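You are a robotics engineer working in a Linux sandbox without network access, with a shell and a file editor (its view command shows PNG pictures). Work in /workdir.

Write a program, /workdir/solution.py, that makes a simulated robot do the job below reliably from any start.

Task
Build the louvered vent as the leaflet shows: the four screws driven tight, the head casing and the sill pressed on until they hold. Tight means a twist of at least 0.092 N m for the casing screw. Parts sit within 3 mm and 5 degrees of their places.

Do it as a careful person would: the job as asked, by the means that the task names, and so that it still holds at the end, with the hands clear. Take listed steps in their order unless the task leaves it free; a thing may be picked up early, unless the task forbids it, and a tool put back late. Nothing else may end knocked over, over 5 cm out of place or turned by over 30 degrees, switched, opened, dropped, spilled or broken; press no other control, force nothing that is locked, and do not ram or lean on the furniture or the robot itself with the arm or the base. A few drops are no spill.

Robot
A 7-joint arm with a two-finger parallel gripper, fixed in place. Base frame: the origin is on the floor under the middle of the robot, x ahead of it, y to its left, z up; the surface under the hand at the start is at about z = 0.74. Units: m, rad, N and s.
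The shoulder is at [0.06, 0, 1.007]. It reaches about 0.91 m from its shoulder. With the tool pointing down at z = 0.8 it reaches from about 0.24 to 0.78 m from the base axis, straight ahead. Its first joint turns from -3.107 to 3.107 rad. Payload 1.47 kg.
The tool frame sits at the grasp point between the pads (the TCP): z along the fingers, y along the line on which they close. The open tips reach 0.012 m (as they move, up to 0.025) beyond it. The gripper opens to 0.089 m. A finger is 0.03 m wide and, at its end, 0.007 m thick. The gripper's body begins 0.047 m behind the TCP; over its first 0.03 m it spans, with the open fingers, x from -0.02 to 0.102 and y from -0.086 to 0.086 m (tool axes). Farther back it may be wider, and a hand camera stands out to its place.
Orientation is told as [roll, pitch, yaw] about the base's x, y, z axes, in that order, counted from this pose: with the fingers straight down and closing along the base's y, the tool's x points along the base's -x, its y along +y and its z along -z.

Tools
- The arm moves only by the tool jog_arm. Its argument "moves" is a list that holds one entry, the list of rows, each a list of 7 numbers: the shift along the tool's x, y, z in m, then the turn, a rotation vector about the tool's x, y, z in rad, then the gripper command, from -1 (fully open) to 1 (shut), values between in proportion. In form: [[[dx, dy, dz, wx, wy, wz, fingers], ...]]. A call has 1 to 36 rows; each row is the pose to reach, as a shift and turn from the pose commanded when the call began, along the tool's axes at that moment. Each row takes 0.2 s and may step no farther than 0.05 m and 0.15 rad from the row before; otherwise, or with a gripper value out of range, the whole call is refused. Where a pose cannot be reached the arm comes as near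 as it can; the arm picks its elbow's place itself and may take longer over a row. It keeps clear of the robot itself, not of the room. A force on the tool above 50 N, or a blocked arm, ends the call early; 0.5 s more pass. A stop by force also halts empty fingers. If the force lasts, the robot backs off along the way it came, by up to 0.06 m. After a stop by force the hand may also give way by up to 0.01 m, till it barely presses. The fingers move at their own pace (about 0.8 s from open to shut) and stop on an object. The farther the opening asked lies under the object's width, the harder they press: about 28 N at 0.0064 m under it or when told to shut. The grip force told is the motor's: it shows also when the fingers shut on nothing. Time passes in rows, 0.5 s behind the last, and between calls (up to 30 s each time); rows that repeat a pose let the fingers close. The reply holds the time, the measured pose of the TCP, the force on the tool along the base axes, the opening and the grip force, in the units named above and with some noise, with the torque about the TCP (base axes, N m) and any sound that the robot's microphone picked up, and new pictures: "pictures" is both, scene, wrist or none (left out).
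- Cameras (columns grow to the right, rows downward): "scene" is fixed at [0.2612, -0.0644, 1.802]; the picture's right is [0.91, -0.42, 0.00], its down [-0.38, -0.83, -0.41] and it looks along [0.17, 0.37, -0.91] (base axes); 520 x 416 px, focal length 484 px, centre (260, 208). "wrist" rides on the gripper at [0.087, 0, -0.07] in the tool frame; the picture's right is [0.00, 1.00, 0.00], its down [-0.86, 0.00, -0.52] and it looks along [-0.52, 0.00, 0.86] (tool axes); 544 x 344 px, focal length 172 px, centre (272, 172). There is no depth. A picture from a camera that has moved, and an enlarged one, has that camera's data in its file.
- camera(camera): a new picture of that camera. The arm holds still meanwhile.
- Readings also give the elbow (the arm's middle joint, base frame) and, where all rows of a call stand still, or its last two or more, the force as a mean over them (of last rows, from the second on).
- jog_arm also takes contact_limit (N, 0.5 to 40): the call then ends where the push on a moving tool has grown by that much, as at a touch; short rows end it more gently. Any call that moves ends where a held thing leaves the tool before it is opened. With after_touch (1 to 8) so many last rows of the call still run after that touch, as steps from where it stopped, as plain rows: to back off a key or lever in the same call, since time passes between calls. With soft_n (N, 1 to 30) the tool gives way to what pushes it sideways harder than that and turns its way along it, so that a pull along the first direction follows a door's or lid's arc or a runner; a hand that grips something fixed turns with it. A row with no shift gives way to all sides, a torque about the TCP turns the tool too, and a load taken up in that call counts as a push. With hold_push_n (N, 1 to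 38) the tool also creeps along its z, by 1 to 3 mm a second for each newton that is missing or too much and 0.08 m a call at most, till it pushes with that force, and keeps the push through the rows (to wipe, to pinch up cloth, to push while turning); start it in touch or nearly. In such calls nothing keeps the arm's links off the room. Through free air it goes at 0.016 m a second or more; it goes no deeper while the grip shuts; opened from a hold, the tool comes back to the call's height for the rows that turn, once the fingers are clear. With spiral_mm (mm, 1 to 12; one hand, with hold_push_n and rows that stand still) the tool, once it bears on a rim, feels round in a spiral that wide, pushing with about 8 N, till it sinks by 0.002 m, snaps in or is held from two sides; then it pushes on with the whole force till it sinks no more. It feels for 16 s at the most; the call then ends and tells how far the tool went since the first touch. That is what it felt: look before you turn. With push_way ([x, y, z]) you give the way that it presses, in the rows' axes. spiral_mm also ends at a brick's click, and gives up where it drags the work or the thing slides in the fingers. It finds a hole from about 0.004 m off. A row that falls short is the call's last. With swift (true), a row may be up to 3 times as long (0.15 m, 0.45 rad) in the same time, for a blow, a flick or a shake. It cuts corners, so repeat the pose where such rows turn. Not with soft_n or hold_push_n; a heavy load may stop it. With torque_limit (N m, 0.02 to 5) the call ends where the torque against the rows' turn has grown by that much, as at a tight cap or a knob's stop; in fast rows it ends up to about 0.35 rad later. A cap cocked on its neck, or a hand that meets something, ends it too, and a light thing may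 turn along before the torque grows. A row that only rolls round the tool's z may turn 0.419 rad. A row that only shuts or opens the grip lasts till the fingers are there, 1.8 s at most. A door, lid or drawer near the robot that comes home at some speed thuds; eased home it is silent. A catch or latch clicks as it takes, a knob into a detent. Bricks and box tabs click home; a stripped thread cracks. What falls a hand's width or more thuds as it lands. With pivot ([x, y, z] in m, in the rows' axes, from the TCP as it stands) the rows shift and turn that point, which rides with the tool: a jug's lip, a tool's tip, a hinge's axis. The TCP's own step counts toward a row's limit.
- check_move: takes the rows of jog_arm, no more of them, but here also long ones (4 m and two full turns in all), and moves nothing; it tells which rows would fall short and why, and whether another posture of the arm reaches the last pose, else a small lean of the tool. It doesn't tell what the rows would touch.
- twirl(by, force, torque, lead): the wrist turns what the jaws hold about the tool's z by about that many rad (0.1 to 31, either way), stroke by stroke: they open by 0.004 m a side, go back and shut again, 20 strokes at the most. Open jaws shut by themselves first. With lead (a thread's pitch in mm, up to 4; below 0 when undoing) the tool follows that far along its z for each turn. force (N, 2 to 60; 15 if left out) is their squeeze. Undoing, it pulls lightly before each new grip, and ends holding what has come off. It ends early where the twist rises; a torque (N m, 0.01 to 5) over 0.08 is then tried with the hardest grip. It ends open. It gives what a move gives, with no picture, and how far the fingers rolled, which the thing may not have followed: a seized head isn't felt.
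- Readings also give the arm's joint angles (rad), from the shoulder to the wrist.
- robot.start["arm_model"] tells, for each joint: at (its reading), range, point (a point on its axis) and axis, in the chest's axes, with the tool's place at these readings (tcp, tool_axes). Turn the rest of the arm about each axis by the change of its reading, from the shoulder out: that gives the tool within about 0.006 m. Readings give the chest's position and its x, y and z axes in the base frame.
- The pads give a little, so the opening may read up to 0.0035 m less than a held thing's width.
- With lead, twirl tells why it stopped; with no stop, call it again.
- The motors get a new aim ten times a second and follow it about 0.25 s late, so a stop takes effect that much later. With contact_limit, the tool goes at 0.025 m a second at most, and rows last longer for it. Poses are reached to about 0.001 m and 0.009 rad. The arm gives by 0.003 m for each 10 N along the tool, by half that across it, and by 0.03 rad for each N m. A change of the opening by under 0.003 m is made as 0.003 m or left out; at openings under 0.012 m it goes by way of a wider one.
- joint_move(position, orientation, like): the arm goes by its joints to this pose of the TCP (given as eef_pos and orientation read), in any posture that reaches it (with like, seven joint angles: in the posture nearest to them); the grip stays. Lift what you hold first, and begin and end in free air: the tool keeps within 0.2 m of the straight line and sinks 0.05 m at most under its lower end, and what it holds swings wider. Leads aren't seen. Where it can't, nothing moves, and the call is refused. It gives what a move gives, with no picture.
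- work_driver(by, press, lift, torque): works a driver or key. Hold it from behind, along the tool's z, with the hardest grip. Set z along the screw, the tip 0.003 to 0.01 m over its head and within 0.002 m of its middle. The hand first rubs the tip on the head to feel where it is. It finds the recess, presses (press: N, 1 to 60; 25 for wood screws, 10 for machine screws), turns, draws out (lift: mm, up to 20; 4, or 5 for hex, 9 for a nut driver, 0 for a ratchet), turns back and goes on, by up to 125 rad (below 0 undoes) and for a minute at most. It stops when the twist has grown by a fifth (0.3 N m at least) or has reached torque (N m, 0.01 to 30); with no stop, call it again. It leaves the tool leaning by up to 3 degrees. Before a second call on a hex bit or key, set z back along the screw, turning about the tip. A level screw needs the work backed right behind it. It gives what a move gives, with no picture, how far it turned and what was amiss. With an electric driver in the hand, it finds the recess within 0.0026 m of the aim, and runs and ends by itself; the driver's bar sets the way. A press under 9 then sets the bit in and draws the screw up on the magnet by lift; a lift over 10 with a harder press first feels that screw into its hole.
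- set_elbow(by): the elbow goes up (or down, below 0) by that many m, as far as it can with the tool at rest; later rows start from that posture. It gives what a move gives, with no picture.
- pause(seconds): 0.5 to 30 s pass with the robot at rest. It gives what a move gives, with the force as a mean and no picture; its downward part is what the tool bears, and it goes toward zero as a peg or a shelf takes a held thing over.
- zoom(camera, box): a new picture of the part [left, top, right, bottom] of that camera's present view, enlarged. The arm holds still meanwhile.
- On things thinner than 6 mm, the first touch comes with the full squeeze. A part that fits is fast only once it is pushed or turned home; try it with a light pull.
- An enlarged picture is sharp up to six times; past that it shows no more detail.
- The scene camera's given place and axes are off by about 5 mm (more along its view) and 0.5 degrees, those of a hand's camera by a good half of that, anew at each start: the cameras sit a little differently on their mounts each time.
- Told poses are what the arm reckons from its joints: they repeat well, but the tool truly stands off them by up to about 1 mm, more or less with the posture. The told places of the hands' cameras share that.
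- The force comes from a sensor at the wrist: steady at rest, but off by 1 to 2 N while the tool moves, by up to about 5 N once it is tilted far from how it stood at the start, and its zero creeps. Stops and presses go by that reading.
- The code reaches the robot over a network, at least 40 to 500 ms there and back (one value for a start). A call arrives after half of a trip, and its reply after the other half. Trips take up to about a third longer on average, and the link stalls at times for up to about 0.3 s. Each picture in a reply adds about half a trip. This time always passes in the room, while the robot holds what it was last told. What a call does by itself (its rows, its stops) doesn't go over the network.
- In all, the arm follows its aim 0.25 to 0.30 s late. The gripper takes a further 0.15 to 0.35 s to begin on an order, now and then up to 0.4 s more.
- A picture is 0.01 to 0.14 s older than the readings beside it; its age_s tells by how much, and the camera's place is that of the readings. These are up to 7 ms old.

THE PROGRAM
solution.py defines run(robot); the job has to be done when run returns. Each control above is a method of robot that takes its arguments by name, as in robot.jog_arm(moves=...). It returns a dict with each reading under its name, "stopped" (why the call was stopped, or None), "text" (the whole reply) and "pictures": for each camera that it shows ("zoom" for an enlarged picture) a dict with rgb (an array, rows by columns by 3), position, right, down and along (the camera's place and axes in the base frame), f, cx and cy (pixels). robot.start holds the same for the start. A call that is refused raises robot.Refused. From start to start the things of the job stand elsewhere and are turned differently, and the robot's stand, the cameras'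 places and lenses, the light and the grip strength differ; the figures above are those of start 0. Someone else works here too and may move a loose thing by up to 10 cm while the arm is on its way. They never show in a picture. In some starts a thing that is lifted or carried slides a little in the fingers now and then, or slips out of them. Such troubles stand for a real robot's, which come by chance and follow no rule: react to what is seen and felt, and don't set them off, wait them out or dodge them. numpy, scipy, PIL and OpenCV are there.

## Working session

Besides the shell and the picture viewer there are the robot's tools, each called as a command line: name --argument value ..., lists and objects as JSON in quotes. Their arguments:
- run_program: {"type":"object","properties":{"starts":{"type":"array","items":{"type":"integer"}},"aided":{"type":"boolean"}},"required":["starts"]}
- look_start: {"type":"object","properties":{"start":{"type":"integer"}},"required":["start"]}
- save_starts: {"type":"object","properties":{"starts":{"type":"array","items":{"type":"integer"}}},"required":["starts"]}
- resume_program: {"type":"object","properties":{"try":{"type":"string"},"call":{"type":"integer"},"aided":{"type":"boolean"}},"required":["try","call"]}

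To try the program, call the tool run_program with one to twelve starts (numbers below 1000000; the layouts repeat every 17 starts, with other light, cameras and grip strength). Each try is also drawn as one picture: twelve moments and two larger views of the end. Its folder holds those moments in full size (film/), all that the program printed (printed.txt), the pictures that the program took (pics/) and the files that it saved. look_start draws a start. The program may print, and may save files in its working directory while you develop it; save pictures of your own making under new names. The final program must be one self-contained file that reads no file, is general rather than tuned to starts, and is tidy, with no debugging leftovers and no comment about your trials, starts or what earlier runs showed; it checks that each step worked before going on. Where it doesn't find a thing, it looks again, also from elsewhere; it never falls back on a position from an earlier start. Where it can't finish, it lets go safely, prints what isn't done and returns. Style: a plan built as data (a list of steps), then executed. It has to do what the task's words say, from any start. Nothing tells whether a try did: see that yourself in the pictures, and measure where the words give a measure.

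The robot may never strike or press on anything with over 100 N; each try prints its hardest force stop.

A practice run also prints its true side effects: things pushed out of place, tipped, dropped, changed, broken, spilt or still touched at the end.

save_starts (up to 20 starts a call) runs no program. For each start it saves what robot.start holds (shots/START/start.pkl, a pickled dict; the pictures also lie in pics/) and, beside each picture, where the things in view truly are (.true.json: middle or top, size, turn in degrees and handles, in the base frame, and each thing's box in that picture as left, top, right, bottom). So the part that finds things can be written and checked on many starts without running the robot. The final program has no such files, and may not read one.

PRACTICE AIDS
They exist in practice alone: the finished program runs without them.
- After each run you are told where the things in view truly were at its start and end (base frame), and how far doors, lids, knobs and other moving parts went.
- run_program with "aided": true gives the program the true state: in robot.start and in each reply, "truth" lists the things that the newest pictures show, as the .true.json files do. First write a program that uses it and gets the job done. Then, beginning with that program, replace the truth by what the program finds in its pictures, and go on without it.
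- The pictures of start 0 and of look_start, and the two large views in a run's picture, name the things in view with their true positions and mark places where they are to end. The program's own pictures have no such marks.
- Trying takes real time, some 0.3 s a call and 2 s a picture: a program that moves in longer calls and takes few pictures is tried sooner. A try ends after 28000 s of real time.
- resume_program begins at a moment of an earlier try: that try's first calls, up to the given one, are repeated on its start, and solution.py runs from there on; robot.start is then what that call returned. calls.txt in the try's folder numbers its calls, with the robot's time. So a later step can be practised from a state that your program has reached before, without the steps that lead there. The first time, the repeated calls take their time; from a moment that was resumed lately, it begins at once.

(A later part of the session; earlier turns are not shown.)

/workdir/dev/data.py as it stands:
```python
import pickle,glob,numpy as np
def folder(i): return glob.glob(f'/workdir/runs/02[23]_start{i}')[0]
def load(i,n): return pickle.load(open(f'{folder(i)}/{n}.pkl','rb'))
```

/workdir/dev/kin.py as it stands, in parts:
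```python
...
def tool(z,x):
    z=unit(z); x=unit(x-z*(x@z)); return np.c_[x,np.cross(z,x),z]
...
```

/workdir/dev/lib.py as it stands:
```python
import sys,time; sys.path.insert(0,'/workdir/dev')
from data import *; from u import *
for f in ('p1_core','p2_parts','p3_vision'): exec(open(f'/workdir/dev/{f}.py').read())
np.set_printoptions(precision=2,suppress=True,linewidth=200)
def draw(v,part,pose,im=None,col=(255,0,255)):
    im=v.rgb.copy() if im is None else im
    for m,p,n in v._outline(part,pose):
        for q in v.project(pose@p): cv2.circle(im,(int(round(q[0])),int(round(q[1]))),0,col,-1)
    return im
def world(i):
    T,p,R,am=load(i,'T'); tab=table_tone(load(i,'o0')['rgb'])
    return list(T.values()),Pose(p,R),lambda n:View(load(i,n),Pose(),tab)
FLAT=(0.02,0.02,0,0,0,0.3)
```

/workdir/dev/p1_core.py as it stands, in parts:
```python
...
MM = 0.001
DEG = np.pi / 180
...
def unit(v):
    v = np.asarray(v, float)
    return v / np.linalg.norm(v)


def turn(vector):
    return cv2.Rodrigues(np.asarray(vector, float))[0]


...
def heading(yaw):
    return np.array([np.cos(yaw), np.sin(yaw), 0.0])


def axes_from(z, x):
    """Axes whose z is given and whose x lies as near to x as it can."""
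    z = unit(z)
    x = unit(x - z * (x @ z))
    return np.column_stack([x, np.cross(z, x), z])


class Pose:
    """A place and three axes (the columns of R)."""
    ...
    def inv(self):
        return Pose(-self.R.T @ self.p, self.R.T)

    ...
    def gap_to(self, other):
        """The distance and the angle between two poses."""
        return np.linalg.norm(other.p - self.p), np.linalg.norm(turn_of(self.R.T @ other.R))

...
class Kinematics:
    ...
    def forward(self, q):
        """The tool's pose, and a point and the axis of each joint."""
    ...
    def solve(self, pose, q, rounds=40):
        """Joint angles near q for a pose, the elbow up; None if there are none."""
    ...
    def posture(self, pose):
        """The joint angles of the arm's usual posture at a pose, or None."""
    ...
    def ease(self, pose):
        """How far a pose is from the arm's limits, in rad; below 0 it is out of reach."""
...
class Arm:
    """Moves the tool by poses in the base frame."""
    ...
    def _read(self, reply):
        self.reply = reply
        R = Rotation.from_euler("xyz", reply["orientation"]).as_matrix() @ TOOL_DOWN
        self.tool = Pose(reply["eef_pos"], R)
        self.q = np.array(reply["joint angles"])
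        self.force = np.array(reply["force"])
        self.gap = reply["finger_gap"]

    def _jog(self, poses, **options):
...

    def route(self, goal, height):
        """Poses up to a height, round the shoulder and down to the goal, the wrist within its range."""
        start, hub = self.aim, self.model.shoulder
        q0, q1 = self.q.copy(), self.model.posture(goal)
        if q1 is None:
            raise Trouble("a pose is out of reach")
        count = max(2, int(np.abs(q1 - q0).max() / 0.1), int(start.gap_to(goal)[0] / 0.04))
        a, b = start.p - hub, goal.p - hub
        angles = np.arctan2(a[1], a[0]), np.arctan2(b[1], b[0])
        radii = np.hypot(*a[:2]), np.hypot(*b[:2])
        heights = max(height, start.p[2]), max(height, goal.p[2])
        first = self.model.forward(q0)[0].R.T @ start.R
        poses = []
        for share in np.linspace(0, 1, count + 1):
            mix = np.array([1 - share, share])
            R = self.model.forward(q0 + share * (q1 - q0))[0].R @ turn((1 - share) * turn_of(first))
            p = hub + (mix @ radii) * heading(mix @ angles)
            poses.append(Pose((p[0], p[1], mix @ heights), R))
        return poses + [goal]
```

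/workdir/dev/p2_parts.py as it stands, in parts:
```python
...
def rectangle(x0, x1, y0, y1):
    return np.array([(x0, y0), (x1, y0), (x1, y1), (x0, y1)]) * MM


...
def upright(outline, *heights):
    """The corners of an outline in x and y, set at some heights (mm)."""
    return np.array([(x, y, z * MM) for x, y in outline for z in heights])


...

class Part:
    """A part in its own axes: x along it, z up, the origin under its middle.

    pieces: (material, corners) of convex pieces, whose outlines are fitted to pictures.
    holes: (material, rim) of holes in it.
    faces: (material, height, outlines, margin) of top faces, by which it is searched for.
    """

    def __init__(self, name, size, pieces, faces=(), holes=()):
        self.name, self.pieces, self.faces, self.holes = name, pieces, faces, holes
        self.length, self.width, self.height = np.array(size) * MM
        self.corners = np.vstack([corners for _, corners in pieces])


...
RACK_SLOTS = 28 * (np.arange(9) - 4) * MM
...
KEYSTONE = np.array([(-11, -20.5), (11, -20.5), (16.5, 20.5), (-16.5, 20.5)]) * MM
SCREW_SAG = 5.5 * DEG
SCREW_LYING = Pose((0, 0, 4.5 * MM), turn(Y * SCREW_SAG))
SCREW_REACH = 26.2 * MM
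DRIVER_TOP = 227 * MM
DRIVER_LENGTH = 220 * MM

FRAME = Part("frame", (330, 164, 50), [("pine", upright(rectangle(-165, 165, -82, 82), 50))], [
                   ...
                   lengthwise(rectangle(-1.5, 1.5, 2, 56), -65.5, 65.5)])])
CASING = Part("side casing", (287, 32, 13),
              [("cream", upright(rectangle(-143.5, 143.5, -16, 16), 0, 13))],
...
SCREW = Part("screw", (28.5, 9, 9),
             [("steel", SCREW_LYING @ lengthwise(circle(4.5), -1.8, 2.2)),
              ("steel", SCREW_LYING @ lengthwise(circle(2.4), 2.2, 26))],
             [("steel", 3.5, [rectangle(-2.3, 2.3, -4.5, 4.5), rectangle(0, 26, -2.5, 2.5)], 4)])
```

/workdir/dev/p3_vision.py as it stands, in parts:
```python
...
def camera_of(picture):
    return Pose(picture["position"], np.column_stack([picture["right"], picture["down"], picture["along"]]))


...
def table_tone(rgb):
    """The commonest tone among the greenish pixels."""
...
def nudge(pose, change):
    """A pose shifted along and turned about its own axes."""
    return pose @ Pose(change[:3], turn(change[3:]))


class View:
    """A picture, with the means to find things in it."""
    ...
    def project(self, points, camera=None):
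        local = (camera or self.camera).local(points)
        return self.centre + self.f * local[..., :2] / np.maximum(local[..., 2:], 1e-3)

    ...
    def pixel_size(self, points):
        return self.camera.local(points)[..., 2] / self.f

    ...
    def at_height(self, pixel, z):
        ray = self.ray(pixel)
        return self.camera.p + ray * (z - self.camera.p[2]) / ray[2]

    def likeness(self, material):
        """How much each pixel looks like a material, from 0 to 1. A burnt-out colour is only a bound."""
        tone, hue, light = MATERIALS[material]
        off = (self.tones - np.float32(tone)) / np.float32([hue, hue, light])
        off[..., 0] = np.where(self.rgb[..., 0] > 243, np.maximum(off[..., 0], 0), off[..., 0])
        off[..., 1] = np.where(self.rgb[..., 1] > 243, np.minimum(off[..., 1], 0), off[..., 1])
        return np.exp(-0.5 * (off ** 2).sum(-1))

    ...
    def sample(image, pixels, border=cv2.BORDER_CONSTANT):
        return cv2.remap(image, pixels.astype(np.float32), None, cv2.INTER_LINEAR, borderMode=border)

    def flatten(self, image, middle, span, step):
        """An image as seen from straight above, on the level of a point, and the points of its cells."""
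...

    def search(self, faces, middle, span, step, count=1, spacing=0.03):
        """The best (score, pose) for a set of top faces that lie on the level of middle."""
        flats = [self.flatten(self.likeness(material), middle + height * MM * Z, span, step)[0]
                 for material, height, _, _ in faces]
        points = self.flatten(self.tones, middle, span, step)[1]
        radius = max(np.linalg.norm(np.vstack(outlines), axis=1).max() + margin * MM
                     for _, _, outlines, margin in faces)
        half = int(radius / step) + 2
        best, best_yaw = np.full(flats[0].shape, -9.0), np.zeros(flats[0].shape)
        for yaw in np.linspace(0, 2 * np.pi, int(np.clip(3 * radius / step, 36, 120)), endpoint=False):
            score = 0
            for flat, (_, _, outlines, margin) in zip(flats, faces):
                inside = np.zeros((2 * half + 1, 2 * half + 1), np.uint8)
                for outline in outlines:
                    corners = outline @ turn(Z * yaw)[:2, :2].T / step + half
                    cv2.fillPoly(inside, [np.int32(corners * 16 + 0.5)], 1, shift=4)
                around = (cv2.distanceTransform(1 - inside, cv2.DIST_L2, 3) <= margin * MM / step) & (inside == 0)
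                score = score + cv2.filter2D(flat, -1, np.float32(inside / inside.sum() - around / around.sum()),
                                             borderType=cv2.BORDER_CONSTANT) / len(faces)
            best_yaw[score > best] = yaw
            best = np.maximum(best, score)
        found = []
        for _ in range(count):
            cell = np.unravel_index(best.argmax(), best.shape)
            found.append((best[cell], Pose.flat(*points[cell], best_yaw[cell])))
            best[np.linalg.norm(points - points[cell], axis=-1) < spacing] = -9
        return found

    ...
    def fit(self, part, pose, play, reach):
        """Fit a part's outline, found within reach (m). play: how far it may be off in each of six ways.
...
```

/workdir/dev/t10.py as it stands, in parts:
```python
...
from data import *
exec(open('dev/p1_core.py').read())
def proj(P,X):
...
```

```bash
cd /workdir; python3 - <<'E'
s=open('dev/p1_core.py').read()
i=s.index('    def route(self, goal, height):')
s=s[:i]+'''    def heard(self, sound):
        return any(line.startswith("heard") and sound in line for line in self.reply["text"].splitlines())

    def _raised(self, pose, height):
        """A pose lifted to a height, and drawn in toward the shoulder as far as the reach demands."""
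        inward = unit((self.model.shoulder - pose.p) * (1, 1, 0))
        for draw in np.arange(0, 0.2, 0.02):
            raised = pose + max(0, height - pose.p[2]) * Z + draw * inward
            if raised.gap_to(pose)[0] < 1e-6 or self.model.ease(raised) > 0.05:
                return raised
        return pose + max(0, height - pose.p[2]) * Z

    def route(self, goal, height):
        """The poses of a way that leads from above the tool to above the goal by the joints, or None."""
        first, last = self._raised(self.aim, height), self._raised(goal, height)
        q0, q1 = self.model.solve(first, self.q), self.model.posture(last)
        if q0 is None or q1 is None:
            return None
        q0[6] += 2 * np.pi * np.round((self.q[6] - q0[6]) / (2 * np.pi))
        count = max(1, int(np.abs(q1 - q0).max() / 0.1), int(first.gap_to(last)[0] / 0.04))
        between = [self.model.forward(q0 + (q1 - q0) * k / count)[0] for k in range(1, count)]
        return [first, *between, last]
'''
s=s.replace('''        self.gap = reply["finger_gap"]
''','''        self.moment = np.array(reply["moment"])
        self.gap = reply["finger_gap"]
''')
open('dev/p1_core.py','w').write(s)

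s=open('dev/p2_parts.py').read()
s=s.replace('''class Part:''','''def rounded_box(half, radius, bottom, top):
    """The corners of a square bar with rounded edges (mm)."""
    angles = np.linspace(0, np.pi / 2, 4)
    rings = []
    for angle in angles:
        quarter = (np.c_[np.cos(angles), np.sin(angles)] * np.cos(angle) * radius + half - radius) * MM
        inset = radius * (1 - np.sin(angle))
        rings += [upright(quarter * signs, bottom + inset, top - inset)
                  for signs in ((1, 1), (-1, 1), (-1, -1), (1, -1))]
    return np.vstack(rings)


class Part:''')
s=s.replace('''    faces: (material, height, outlines, margin) of top faces, by which it is searched for.
''','''    faces: (material, height, outlines, margin) of top faces, by which it is searched for.
    A material "not ..." is anything but that one.
''')
s=s.replace('''SCREW_SAG = 5.5 * DEG
SCREW_LYING = Pose((0, 0, 4.5 * MM), turn(Y * SCREW_SAG))
SCREW_REACH = 26.2 * MM
DRIVER_TOP = 227 * MM
DRIVER_LENGTH = 220 * MM
''','''SCREW_HEAD = Pose((0, 0, 4.5 * MM), turn(Y * 5.5 * DEG))
SCREW_TIP = SCREW_HEAD @ Pose((26.2 * MM, 0, 0))
SCREW_STANDS = 15 * MM
DRIVER_FOOT = 7 * MM
STAND_HEIGHT = 70 * MM
CROSS = [rectangle(-6, 6, -1.2, 1.2), rectangle(-1.2, 1.2, -6, 6)]
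HAND_DRIVER_FACES = [("not blue", 197, CROSS, 4)]
''')
s=s.replace('SCREW_LYING','SCREW_HEAD')
s=s.replace('''CASING = Part(''','''RACK = Part("rack", (131, 231, 63),
            [("slat", upright(rectangle(-65.5, 65.5, y - 3.5, y + 3.5), 22, 61.5)) for y in RACK_SLOTS / MM],
            [("slat", 45, [rectangle(-68, 68, y - 6, y + 6) for y in RACK_SLOTS / MM], 16)])
CASING = Part(''')
s=s.replace('''             [("steel", 3.5, [rectangle(-2.3, 2.3, -4.5, 4.5), rectangle(0, 26, -2.5, 2.5)], 4)])''',
'''             [(material, 3.5, [rectangle(-2.3, 2.3, -4.2, 4.2), rectangle(0, 26, -2, 2)], 4)
              for material in ("thin steel", "not table")])
DRIVER = Part("driver", (42, 42, 220), [("orange", rounded_box(21, 6.5, 112.7, 220))],
              [("not orange", 227, CROSS, 6)])''')
s=s.replace('''    A material "not ..." is anything but that one.
''','')
open('dev/p2_parts.py','w').write(s)

s=open('dev/p3_vision.py').read()
s=s.replace('''    def search(self, faces,''','''    def _flat_likeness(self, material, middle, span, step):
        """A likeness from above. "not ..." is anything but that material, "thin ..." its narrow stretches."""
        kind, _, name = material.rpartition(" ")
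        flat = self.flatten(self.likeness(name), middle, span, step)[0]
        if kind == "thin":
            disc = cv2.getStructuringElement(cv2.MORPH_ELLIPSE, (2 * int(5 * MM / step) + 1,) * 2)
            return flat - cv2.morphologyEx(cv2.blur(flat, (3, 3)), cv2.MORPH_OPEN, disc)
        return -flat if kind == "not" else flat

    def search(self, faces,''')
s=s.replace('''        flats = [self.flatten(self.likeness(material), middle + height * MM * Z, span, step)[0]
''','''        flats = [self._flat_likeness(material, middle + height * MM * Z, span, step)
''')
s+='''

class Eye:
    """The camera on the hand."""

    def __init__(self, arm):
        self.arm = arm
        picture = arm.robot.start["pictures"]["wrist"]
        self.mount = arm.tool.inv() @ camera_of(picture)
        self.f, self.centre = picture["f"], np.array([picture["cx"], picture["cy"]])
        self.size = np.array(picture["rgb"].shape[1::-1])
        self.correction, self.table = Pose(), None

    def whole(self):
        picture = self.arm.robot.camera(camera="wrist")["pictures"]["wrist"]
        if self.table is None:
            self.table = table_tone(picture["rgb"][:self.size[1] // 2])
        return View(picture, self.correction, self.table)

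    def look(self, points, margin=0.01):
        """A picture of some points and a margin round them, as large as it can be."""
        local = (self.arm.tool @ self.mount @ self.correction).local(np.atleast_2d(points))
        depth = np.maximum(local[:, 2:], 0.02)
        pixels, rim = self.centre + self.f * local[:, :2] / depth, self.f * margin / depth
        low, high = np.clip((pixels - rim).min(0), 0, self.size), np.clip((pixels + rim).max(0), 0, self.size)
        half = self.size / 2 * np.clip(((high - low) / self.size).max(), 1 / 6, 0.999)
        middle = np.clip((low + high) / 2, half, self.size - half)
        box = [float(edge) for edge in (*(middle - half), *(middle + half))]
        picture = self.arm.robot.zoom(camera="wrist", box=box)["pictures"]["zoom"]
        return View(picture, self.correction, self.table)

    def aimed(self, target, yaw, slant, distance):
        """The tool's pose for seeing a target, clear of the fingers; the sight slants toward the yaw."""
        sight = np.sin(slant) * heading(yaw) - np.cos(slant) * Z
        axes = axes_from(sight, np.cross(heading(yaw), Z)) @ turn(-8 * DEG * X)
        return Pose(target - distance * sight, axes) @ self.mount.inv()

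    def calibrate(self, sightings, frame):
        """Find the camera's true mounting and the frame's pose from (view, hole, pixel) sightings."""
        play = np.array([4 * MM] * 3 + [0.006] * 3)

        def unpack(values):
            shift = np.r_[values[6:9], 0, 0, values[9]]
            return nudge(Pose(), values[:6]), nudge(frame, shift)

        def misses(values):
            correction, pose = unpack(values)
            return np.concatenate([(view.project(pose @ hole, view.told @ correction) - pixel)
                                   * view.pixel_size(frame @ hole) / (0.3 * MM)
                                   for view, hole, pixel in sightings] + [values[:6] / play])

        answer = least_squares(misses, np.zeros(10), loss="soft_l1", x_scale=0.005)
        self.correction, pose = unpack(answer.x)
        return pose, 0.3 * MM * np.median(np.abs(answer.fun[:-6]))
'''
open('dev/p3_vision.py','w').write(s)
E
cat > dev/p4_room.py <<'E'


# ---------------------------------------------------------------- the hand in the room

def finger_reach(gap):
    """How far the fingertips reach beyond the TCP."""
    return (25 - 13 * (gap / Arm.OPEN) ** 2.5) * MM


def grasp(point, yaw, lean, width, roll=0.0):
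    """The tool's pose that has the fingertips' lowest edge or corner at a point.

    The camera points toward the yaw; a lean above 0 raises it, about the line on which the jaws close.
    """
    R = turn(heading(yaw) * roll) @ axes_from(-Z, heading(yaw)) @ turn(Y * lean)
    corner = np.array([-13 * MM * np.sign(lean), 0, finger_reach(width) - 3 * MM])
    return Pose(np.asarray(point) + 3 * MM * Z - R @ corner, R)


def hand_spheres(gap):
    """The hand as spheres in the tool's axes: rows of x, y, z and radius, the fingers' and the rest."""
    inner, tip, knuckle = gap / MM / 2, finger_reach(gap) / MM, 48 + 26 * gap / Arm.OPEN
    fingers = [(x, inner + 3.5, tip - back, 3.5) for x in (-12.5, -6, 0, 6, 12.5) for back in (3.5, 14, 26)]
    fingers += [(0, inner + 7, tip - back, 7.5) for back in (24, 34)]
    rest = [(x, y, z, radius) for x in (-7, 7) for y, z, radius in (
        (inner + 8, tip - 48, 9), ((inner + 8 + knuckle) / 2, -36, 11), (knuckle, -45, 12), (knuckle, -62, 12))]
    rest += [(x, y, z, 14) for x in (-14, 16) for y in (12, 38) for z in (-59, -80)]
    rest += [(-42, 8, -94, 14), (-42, 8, -121, 14), (0, 13, -110, 40), (0, 13, -145, 40), (0, 0, -190, 50),
             (0, 0, -247, 65), (55, 0, -100, 18), (91, 0, -84, 23), (91, 0, -102, 23)]
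    return tuple(np.r_[np.array(half), np.array(half) * (1, -1, 1, 1)] * MM for half in (fingers, rest))


class Ground:
    """What lies on the table round a part, from a picture taken above it."""

    HEIGHT = 31 * MM
    SPAN = 0.17

    def __init__(self, view, part, pose):
        self.middle = pose.p + 3 * MM * Z
        table = view.flatten(view.likeness("table"), self.middle, self.SPAN, MM)[0]
        free = np.uint8(cv2.medianBlur(table, 3) > 0.2)
        for _, corners in part.pieces:
            shadow = np.array([view.at_height(pixel, self.middle[2]) for pixel in view.project(pose @ corners)])
            hull = cv2.convexHull(np.int32(self._cells(shadow) + 0.5))
            cv2.fillConvexPoly(free, hull, 1)
            cv2.polylines(free, [hull], True, 1, thickness=4)
        self.distance = cv2.distanceTransform(free, cv2.DIST_L2, 5) * MM

    def _cells(self, points):
        return (points - self.middle)[:, :2] / MM + int(self.SPAN / MM)

    def clearance(self, points, radii):
        beside = View.sample(self.distance, self._cells(points)[None])[0]
        above = np.maximum(0, points[:, 2] - self.middle[2] + 3 * MM - self.HEIGHT)
        return (np.hypot(beside, above) - radii).min()


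class Room:
    """The table and the tall things on it, as boxes."""

    def __init__(self, table):
        self.table, self.boxes = table, {}

    def put(self, name, pose, *limits):
        low, high = np.reshape(limits, (3, 2)).T * MM
        self.boxes[name] = (pose @ Pose((low + high) / 2), (high - low) / 2)

    def clearance(self, points, radii, skip=()):
        least = np.inf if "table" in skip else (points[:, 2] - self.table - radii).min()
        for name, (pose, half) in self.boxes.items():
            if name not in skip:
                out = np.abs(pose.local(points)) - half
                apart = np.linalg.norm(np.maximum(out, 0), axis=1) + np.minimum(out.max(1), 0)
                least = min(least, (apart - radii).min())
        return least


def best_of(options, merit):
    """From (cost, option) pairs, the option with the most merit for its cost; None if none has any."""
    best, most = None, -np.inf
    for cost, option in sorted(options, key=lambda pair: pair[0]):
        if 1 - cost <= most:
            break
        worth = merit(option)
        if worth > 0 and worth - cost > most:
            best, most = option, worth - cost
    return best
E
cat > dev/t13.py <<'E'
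from lib import *
for i in range(17):
    T,F,V=world(i); t0=time.time(); out=f'{i} '
    S=[t for t in T if 'casing screw' in t['name']]; best={}; false=[]
    for k,(u,w) in enumerate([(0.23,-0.18),(0.47,-0.18),(0.23,0.03),(0.47,0.03)]):
        v=V(f'r{k+1}')
        for s,P in v.search(SCREW.faces,F@np.array([u,w,0]),0.24,0.001,6,0.025):
            c=P@np.array([0.012,0,0.003]); d=[np.linalg.norm(c-t['centre']) for t in S]; j=int(np.argmin(d))
            if d[j]<0.02: best[j]=max(s,best.get(j,0))
            else: false.append((s,*(F.local(c)[:2]*1000)))
    out+=' '.join('%.2f'%b for b in best.values())+f' of {len(S)} | false '+' '.join('%.2f(%d,%d)'%f for f in sorted(false)[::-1][:2])
    v=V('o3'); (s,P),(s2,_)=v.search(RACK.faces,F@np.array([-.3,-.06,0]),0.2,0.002,2,0.015); P2,q=v.fit(RACK,P,FLAT,0.005)
    out+=f' | rack {s:.2f} {s2:.2f} {q:.2f} {F.local(P2.p)[:2]*1000} {((P2.yaw-F.yaw)/DEG+90)%180-90:.1f}'
    D=[t for t in T if 'electric' in t['name']]
    if D:
        v=V('d1'); c=np.array(D[0]['centre'])*[1,1,0]+F.p*[0,0,1]
        r=v.search(DRIVER.faces,c,0.15,0.0008,2,0.02); b=v.search(HAND_DRIVER_FACES,c,0.15,0.0008,2,0.02)
        out+=f' | drv {r[0][0]:.2f} {r[1][0]:.2f} {(r[0][1].p-c)[:2]*1000} blue {b[0][0]:.2f} {b[1][0]:.2f} {np.linalg.norm(b[0][1].p-c)*1000:.0f}'
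    print(out)
E
python3 dev/t13.py
```

```text
0 0.51 0.48 0.50 of 3 | false 0.42(488,39) 0.41(488,40) | rack 0.41 0.38 0.47 [-300.65  -61.31] 0.1
1 0.49 0.45 0.43 0.47 of 4 | false 0.23(419,-54) 0.23(420,-54) | rack 0.39 0.35 0.49 [-292.66  -70.12] 0.3 | drv 0.49 0.23 [-5.6 -2.4] blue 0.54 0.22 78
2 0.54 0.47 0.41 of 3 | false 0.46(136,-169) 0.34(137,-170) | rack 0.40 0.37 0.49 [-301.18  -66.52] 0.3 | drv 0.48 0.26 [-4.  -0.8] blue 0.21 0.20 74
3 0.46 0.49 0.49 0.51 of 4 | false 0.23(222,-219) 0.23(414,-37) | rack 0.39 0.35 0.55 [-293.49  -60.28] 0.0
4 0.54 0.54 0.45 0.47 of 4 | false 0.27(256,-50) 0.26(256,-50) | rack 0.43 0.40 0.65 [-295.71  -65.57] -0.1 | drv 0.39 0.25 [-1.6 -2.4] blue 0.53 0.21 83
5 0.48 0.47 0.51 0.45 of 4 | false 0.23(228,-14) 0.23(408,-39) | rack 0.36 0.33 0.53 [-301.18  -68.29] 0.5 | drv 0.51 0.28 [ 0.  -0.8] blue 0.65 0.22 83
6 0.49 0.49 0.47 0.52 of 4 | false 0.24(136,234) 0.23(130,250) | rack 0.40 0.37 0.53 [-296.16  -67.9 ] 0.2 | drv 0.47 0.26 [-4.8 -0.8] blue 0.32 0.21 77
7 0.48 0.47 0.34 0.47 of 4 | false 0.24(411,-45) 0.23(411,-44) | rack 0.43 0.38 0.47 [-292.84  -69.08] 0.8 | drv 0.46 0.24 [-4.8 -5.6] blue 0.43 0.21 81
8 0.50 0.49 0.52 0.51 of 4 | false 0.24(412,-40) 0.24(203,-172) | rack 0.37 0.34 0.64 [-294.55  -65.07] 0.3 | drv 0.50 0.25 [-2.4 -1.6] blue 0.51 0.21 84
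9 0.53 0.49 0.45 0.49 of 4 | false 0.24(152,118) 0.23(96,-20) | rack 0.31 0.31 0.40 [-300.84  -64.92] 0.6 | drv 0.39 0.26 [ 4.  -4.8] blue 0.22 0.21 86
10 0.47 0.45 0.54 0.49 of 4 | false 0.23(412,-35) 0.23(411,-34) | rack 0.42 0.37 0.51 [-292.68  -61.78] 0.4 | drv 0.49 0.26 [-1.6  0.8] blue 0.52 0.20 80
11 0.49 0.41 0.49 0.47 of 4 | false 0.24(410,-36) 0.24(410,-37) | rack 0.42 0.37 0.47 [-291.65  -62.11] 0.4 | drv 0.46 0.28 [-2.4  1.6] blue 0.23 0.22 36
12 0.50 0.48 0.46 0.52 of 4 | false 0.42(213,240) 0.36(213,239) | rack 0.36 0.33 0.49 [-299.48  -61.9 ] 0.6 | drv 0.42 0.25 [7.2 1.6] blue 0.23 0.21 85
13 0.48 0.46 0.50 0.44 of 4 | false 0.25(111,232) 0.23(130,-278) | rack 0.43 0.40 0.50 [-289.98  -66.82] 0.1 | drv 0.44 0.24 [-4.8 -4. ] blue 0.51 0.21 82
14 0.55 0.49 0.51 of 3 | false 0.47(148,-115) 0.38(147,-115) | rack 0.39 0.36 0.17 [-313.69  -54.83] -1.2
15 0.59 0.54 0.47 0.49 of 4 | false 0.23(192,179) 0.23(224,-53) | rack 0.40 0.39 0.56 [-295.57  -73.35] 0.1 | drv 0.44 0.28 [-8.   1.6] blue 0.23 0.20 60
16 0.41 0.34 0.31 0.37 of 4 | false 0.24(199,110) 0.23(407,-44) | rack 0.39 0.35 0.43 [-297.66  -68.02] 0.0 | drv 0.30 0.21 [-7.2 -4. ] blue 0.49 0.20 83
```

```bash
cd /workdir && ls . dev runs && cat dev/p1_core.py
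```

```text
.:
dev
pics
runs
shots
solution.py
start0

dev:
base0.py
cal0.npy
data.py
dbg.py
e1.py
e10.py
e11.py
e12.py
e13.py
e14.py
e15.py
e2.py
e3.py
e4.py
e5.py
e6.py
e7.py
e8.py
e9.py
kin.py
lib.py
p1_core.py
p2_parts.py
p3_vision.py
p4_room.py
sh.py
t1.py
t10.py
t11.py
t12.py
t13.py
t14.py
t2.py
t3.py
t4.py
t5.py
t6.py
t7.py
t8.py
t9.py
u.py

runs:
002_start1
003_start0
004_start0
005_start0
006_start0
007_start0
008_start0
009_start0
010_start0
011_start0
012_start0
013_start0
014_start0
015_start0
016_start0
017_start0
018_start0
019_start0
020_start0
021_start0
022_start0
022_start1
022_start10
022_start11
022_start2
022_start3
022_start4
022_start5
022_start6
022_start7
022_start8
022_start9
023_start12
023_start13
023_start14
023_start15
023_start16
import cv2
import numpy as np
from scipy import ndimage
from scipy.optimize import least_squares
from scipy.spatial.transform import Rotation

X, Y, Z = np.eye(3)
MM = 0.001
DEG = np.pi / 180
TOOL_DOWN = np.diag([-1.0, 1.0, -1.0])


class Trouble(Exception):
    """A step could not be done."""


# ---------------------------------------------------------------- geometry

def unit(v):
    v = np.asarray(v, float)
    return v / np.linalg.norm(v)


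def turn(vector):
    return cv2.Rodrigues(np.asarray(vector, float))[0]


def turn_of(R):
    return Rotation.from_matrix(R).as_rotvec()


def heading(yaw):
    return np.array([np.cos(yaw), np.sin(yaw), 0.0])


def axes_from(z, x):
    """Axes whose z is given and whose x lies as near to x as it can."""
    z = unit(z)
    x = unit(x - z * (x @ z))
    return np.column_stack([x, np.cross(z, x), z])


class Pose:
    """A place and three axes (the columns of R)."""

    def __init__(self, p=(0, 0, 0), R=np.eye(3)):
        self.p, self.R = np.array(p, float), np.array(R, float)

    @staticmethod
    def flat(x, y, z, yaw):
        return Pose((x, y, z), turn(Z * yaw))

    def __matmul__(self, other):
        if isinstance(other, Pose):
            return Pose(self.p + self.R @ other.p, self.R @ other.R)
        return self.p + np.asarray(other, float) @ self.R.T

    def __add__(self, shift):
        return Pose(self.p + shift, self.R)

    def __sub__(self, shift):
        return Pose(self.p - shift, self.R)

    def inv(self):
        return Pose(-self.R.T @ self.p, self.R.T)

    def local(self, points):
        return (np.asarray(points, float) - self.p) @ self.R

    def toward(self, other, share):
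        spin = turn_of(self.R.T @ other.R)
        return Pose(self.p + share * (other.p - self.p), self.R @ turn(share * spin))

    def gap_to(self, other):
        """The distance and the angle between two poses."""
        return np.linalg.norm(other.p - self.p), np.linalg.norm(turn_of(self.R.T @ other.R))

    x = property(lambda self: self.R[:, 0])
    y = property(lambda self: self.R[:, 1])
    z = property(lambda self: self.R[:, 2])
    yaw = property(lambda self: np.arctan2(self.R[1, 0], self.R[0, 0]))


# ---------------------------------------------------------------- the arm

class Kinematics:
    """The arm's joints, as robot.start tells them."""

    def __init__(self, start):
        model = start["arm_model"]
        chest = Pose(start["chest position"], np.array(start["chest axes"]).T)
        self.at = np.array(model["at"])
        self.low, self.high = np.array(model["range"]).T
        self.points = chest @ np.array(model["point"])
        self.axes = np.array([chest.R @ unit(a) for a in model["axis"]])
        tool_axes = Rotation.from_matrix(np.array(model["tool_axes"]).T).as_matrix()
        self.tool = chest @ Pose(model["tcp"], tool_axes)
        self.shoulder = self.points[1]

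    def forward(self, q):
        """The tool's pose, and a point and the axis of each joint."""
        R, t = np.eye(3), np.zeros(3)
        points, axes = np.empty((7, 3)), np.empty((7, 3))
        for i in range(7):
            points[i], axes[i] = R @ self.points[i] + t, R @ self.axes[i]
            step = turn(self.axes[i] * (q[i] - self.at[i]))
            t = t + R @ (self.points[i] - step @ self.points[i])
            R = R @ step
        return Pose(t, R) @ self.tool, points, axes

    def solve(self, pose, q, rounds=40):
        """Joint angles near q for a pose, the elbow up; None if there are none."""
        q = np.array(q, float)
        free = [0, 1, 3, 4, 5, 6]
        q[2] = 0.0
        for _ in range(rounds):
            tool, points, axes = self.forward(q)
            miss = np.r_[pose.p - tool.p, 0.3 * cv2.Rodrigues(pose.R @ tool.R.T)[0].ravel()]
            if np.linalg.norm(miss) < 1e-4:
                q[6] = (q[6] + np.pi) % (2 * np.pi) - np.pi
                return q
            J = np.r_[np.cross(axes, tool.p - points).T, 0.3 * axes.T][:, free]
            step = np.linalg.solve(J.T @ J + 2e-5 * np.eye(6), J.T @ miss)
            q[free] += step * min(1.0, 0.5 / np.abs(step).max())
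            q[3] = max(q[3], 0.42)
        return None

    def posture(self, pose):
        """The joint angles of the arm's usual posture at a pose, or None."""
        out = pose.p - 0.25 * pose.z - self.shoulder
        if np.linalg.norm(out) > 0.73:
            return None
        q = np.array([np.arctan2(out[1], out[0]), 0.5, 0.0, 1.5, 0.0, 1.1, 0.0])
        tool = self.forward(q)[0]
        q[6] = np.arctan2(pose.x @ tool.y, pose.x @ tool.x)
        return self.solve(pose, q)

    def ease(self, pose):
        """How far a pose is from the arm's limits, in rad; below 0 it is out of reach."""
        q = self.posture(pose)
        if q is None:
            return -1.0
        return min((q - self.low).min(), (self.high - q).min(), q[3] - 0.55, 2.75 - q[3],
                   q[5] - 0.15, 1.9 - abs(q[4]))


class Arm:
    """Moves the tool by poses in the base frame."""

    OPEN = 0.089

    def __init__(self, robot):
        self.robot = robot
        self.model = Kinematics(robot.start)
        self.fingers = -1.0
        self._read(robot.start)
        self.aim, self.readings = self.tool, 1

    def _read(self, reply):
        self.reply = reply
        R = Rotation.from_euler("xyz", reply["orientation"]).as_matrix() @ TOOL_DOWN
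        self.tool = Pose(reply["eef_pos"], R)
        self.q = np.array(reply["joint angles"])
        self.force = np.array(reply["force"])
        self.moment = np.array(reply["moment"])
        self.gap = reply["finger_gap"]

    def _jog(self, poses, **options):
        """One call. Rows count from the commanded pose, which is tracked in self.aim."""
        rows = []
        for pose in poses:
            step = self.aim.inv() @ pose
            rows.append([*map(float, step.p), *map(float, turn_of(step.R)), self.fingers])
        before = self.aim
        self._read(self.robot.jog_arm(moves=[rows], **options))
        distance, angle = self.tool.gap_to(poses[-1])
        yielding = "hold_push_n" in options or "soft_n" in options
        if self.reply["stopped"] and not yielding and "contact_limit" in options:
            way = poses[-1].p - before.p
            share = (self.tool.p - before.p) @ way / max(way @ way, 1e-12)
            self.aim = before.toward(poses[-1], np.clip(share, 0, 1))
            self.readings = min(self.readings, 4)
        elif self.reply["stopped"] or yielding or distance > 0.008 or angle > 0.06:
            self.aim, self.readings = self.tool, 1
        else:
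            self.aim = poses[-1]
        return self.reply["stopped"]

    def follow(self, poses, step=0.045, spin=0.14, hold=0, **options):
        """Go through the poses on straight lines. Tells why the arm was stopped, or None."""
        rows, last = [], self.aim
        for pose in poses:
            distance, angle = last.gap_to(pose)
            count = max(1, int(np.ceil(max(distance / step, angle / spin) - 1e-6)))
            rows += [last.toward(pose, (k + 1) / count) for k in range(count)]
            last = pose
        rows += [last] * hold
        while rows:
            count, spun = 1, 0.0
            while count < min(36, len(rows)) and spun < 2.5:
                spun += rows[count - 1].gap_to(rows[count])[1]
                count += 1
            stopped = self._jog(rows[:count], **options)
            if stopped or self.aim.gap_to(rows[count - 1])[0] > 1e-4:
                return stopped or "fell short"
            rows = rows[count:]
        return None

    def move(self, pose, **options):
        return self.follow([pose], **options)

    def glide(self, poses, **options):
        """A move through free air, whose end also refines the tracked command."""
        stopped = self.follow(poses, **options)
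        if stopped:
            raise Trouble(f"the arm was stopped on its way: {stopped}")
        self.readings = min(self.readings + 1, 8)
        self.aim = self.aim.toward(self.tool, 1 / self.readings)

    def set_gap(self, gap):
        self.fingers = float(np.clip(1 - 2 * gap / self.OPEN, -1, 1))
        self._jog([self.aim])
        return self.gap

    def rest(self, seconds=0.5):
        self._read(self.robot.pause(seconds=seconds))
        return self.force

    def heard(self, sound):
        return any(line.startswith("heard") and sound in line for line in self.reply["text"].splitlines())

    def _raised(self, pose, height):
        """A pose lifted to a height, and drawn in toward the shoulder as far as the reach demands."""
        inward = unit((self.model.shoulder - pose.p) * (1, 1, 0))
        for draw in np.arange(0, 0.2, 0.02):
            raised = pose + max(0, height - pose.p[2]) * Z + draw * inward
            if raised.gap_to(pose)[0] < 1e-6 or self.model.ease(raised) > 0.05:
                return raised
        return pose + max(0, height - pose.p[2]) * Z

    def route(self, goal, height):
        """The poses of a way that leads from above the tool to above the goal by the joints, or None."""
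        first, last = self._raised(self.aim, height), self._raised(goal, height)
        q0, q1 = self.model.solve(first, self.q), self.model.posture(last)
        if q0 is None or q1 is None:
            return None
        q0[6] += 2 * np.pi * np.round((self.q[6] - q0[6]) / (2 * np.pi))
        count = max(1, int(np.abs(q1 - q0).max() / 0.1), int(first.gap_to(last)[0] / 0.04))
        between = [self.model.forward(q0 + (q1 - q0) * k / count)[0] for k in range(1, count)]
        return [first, *between, last]
```

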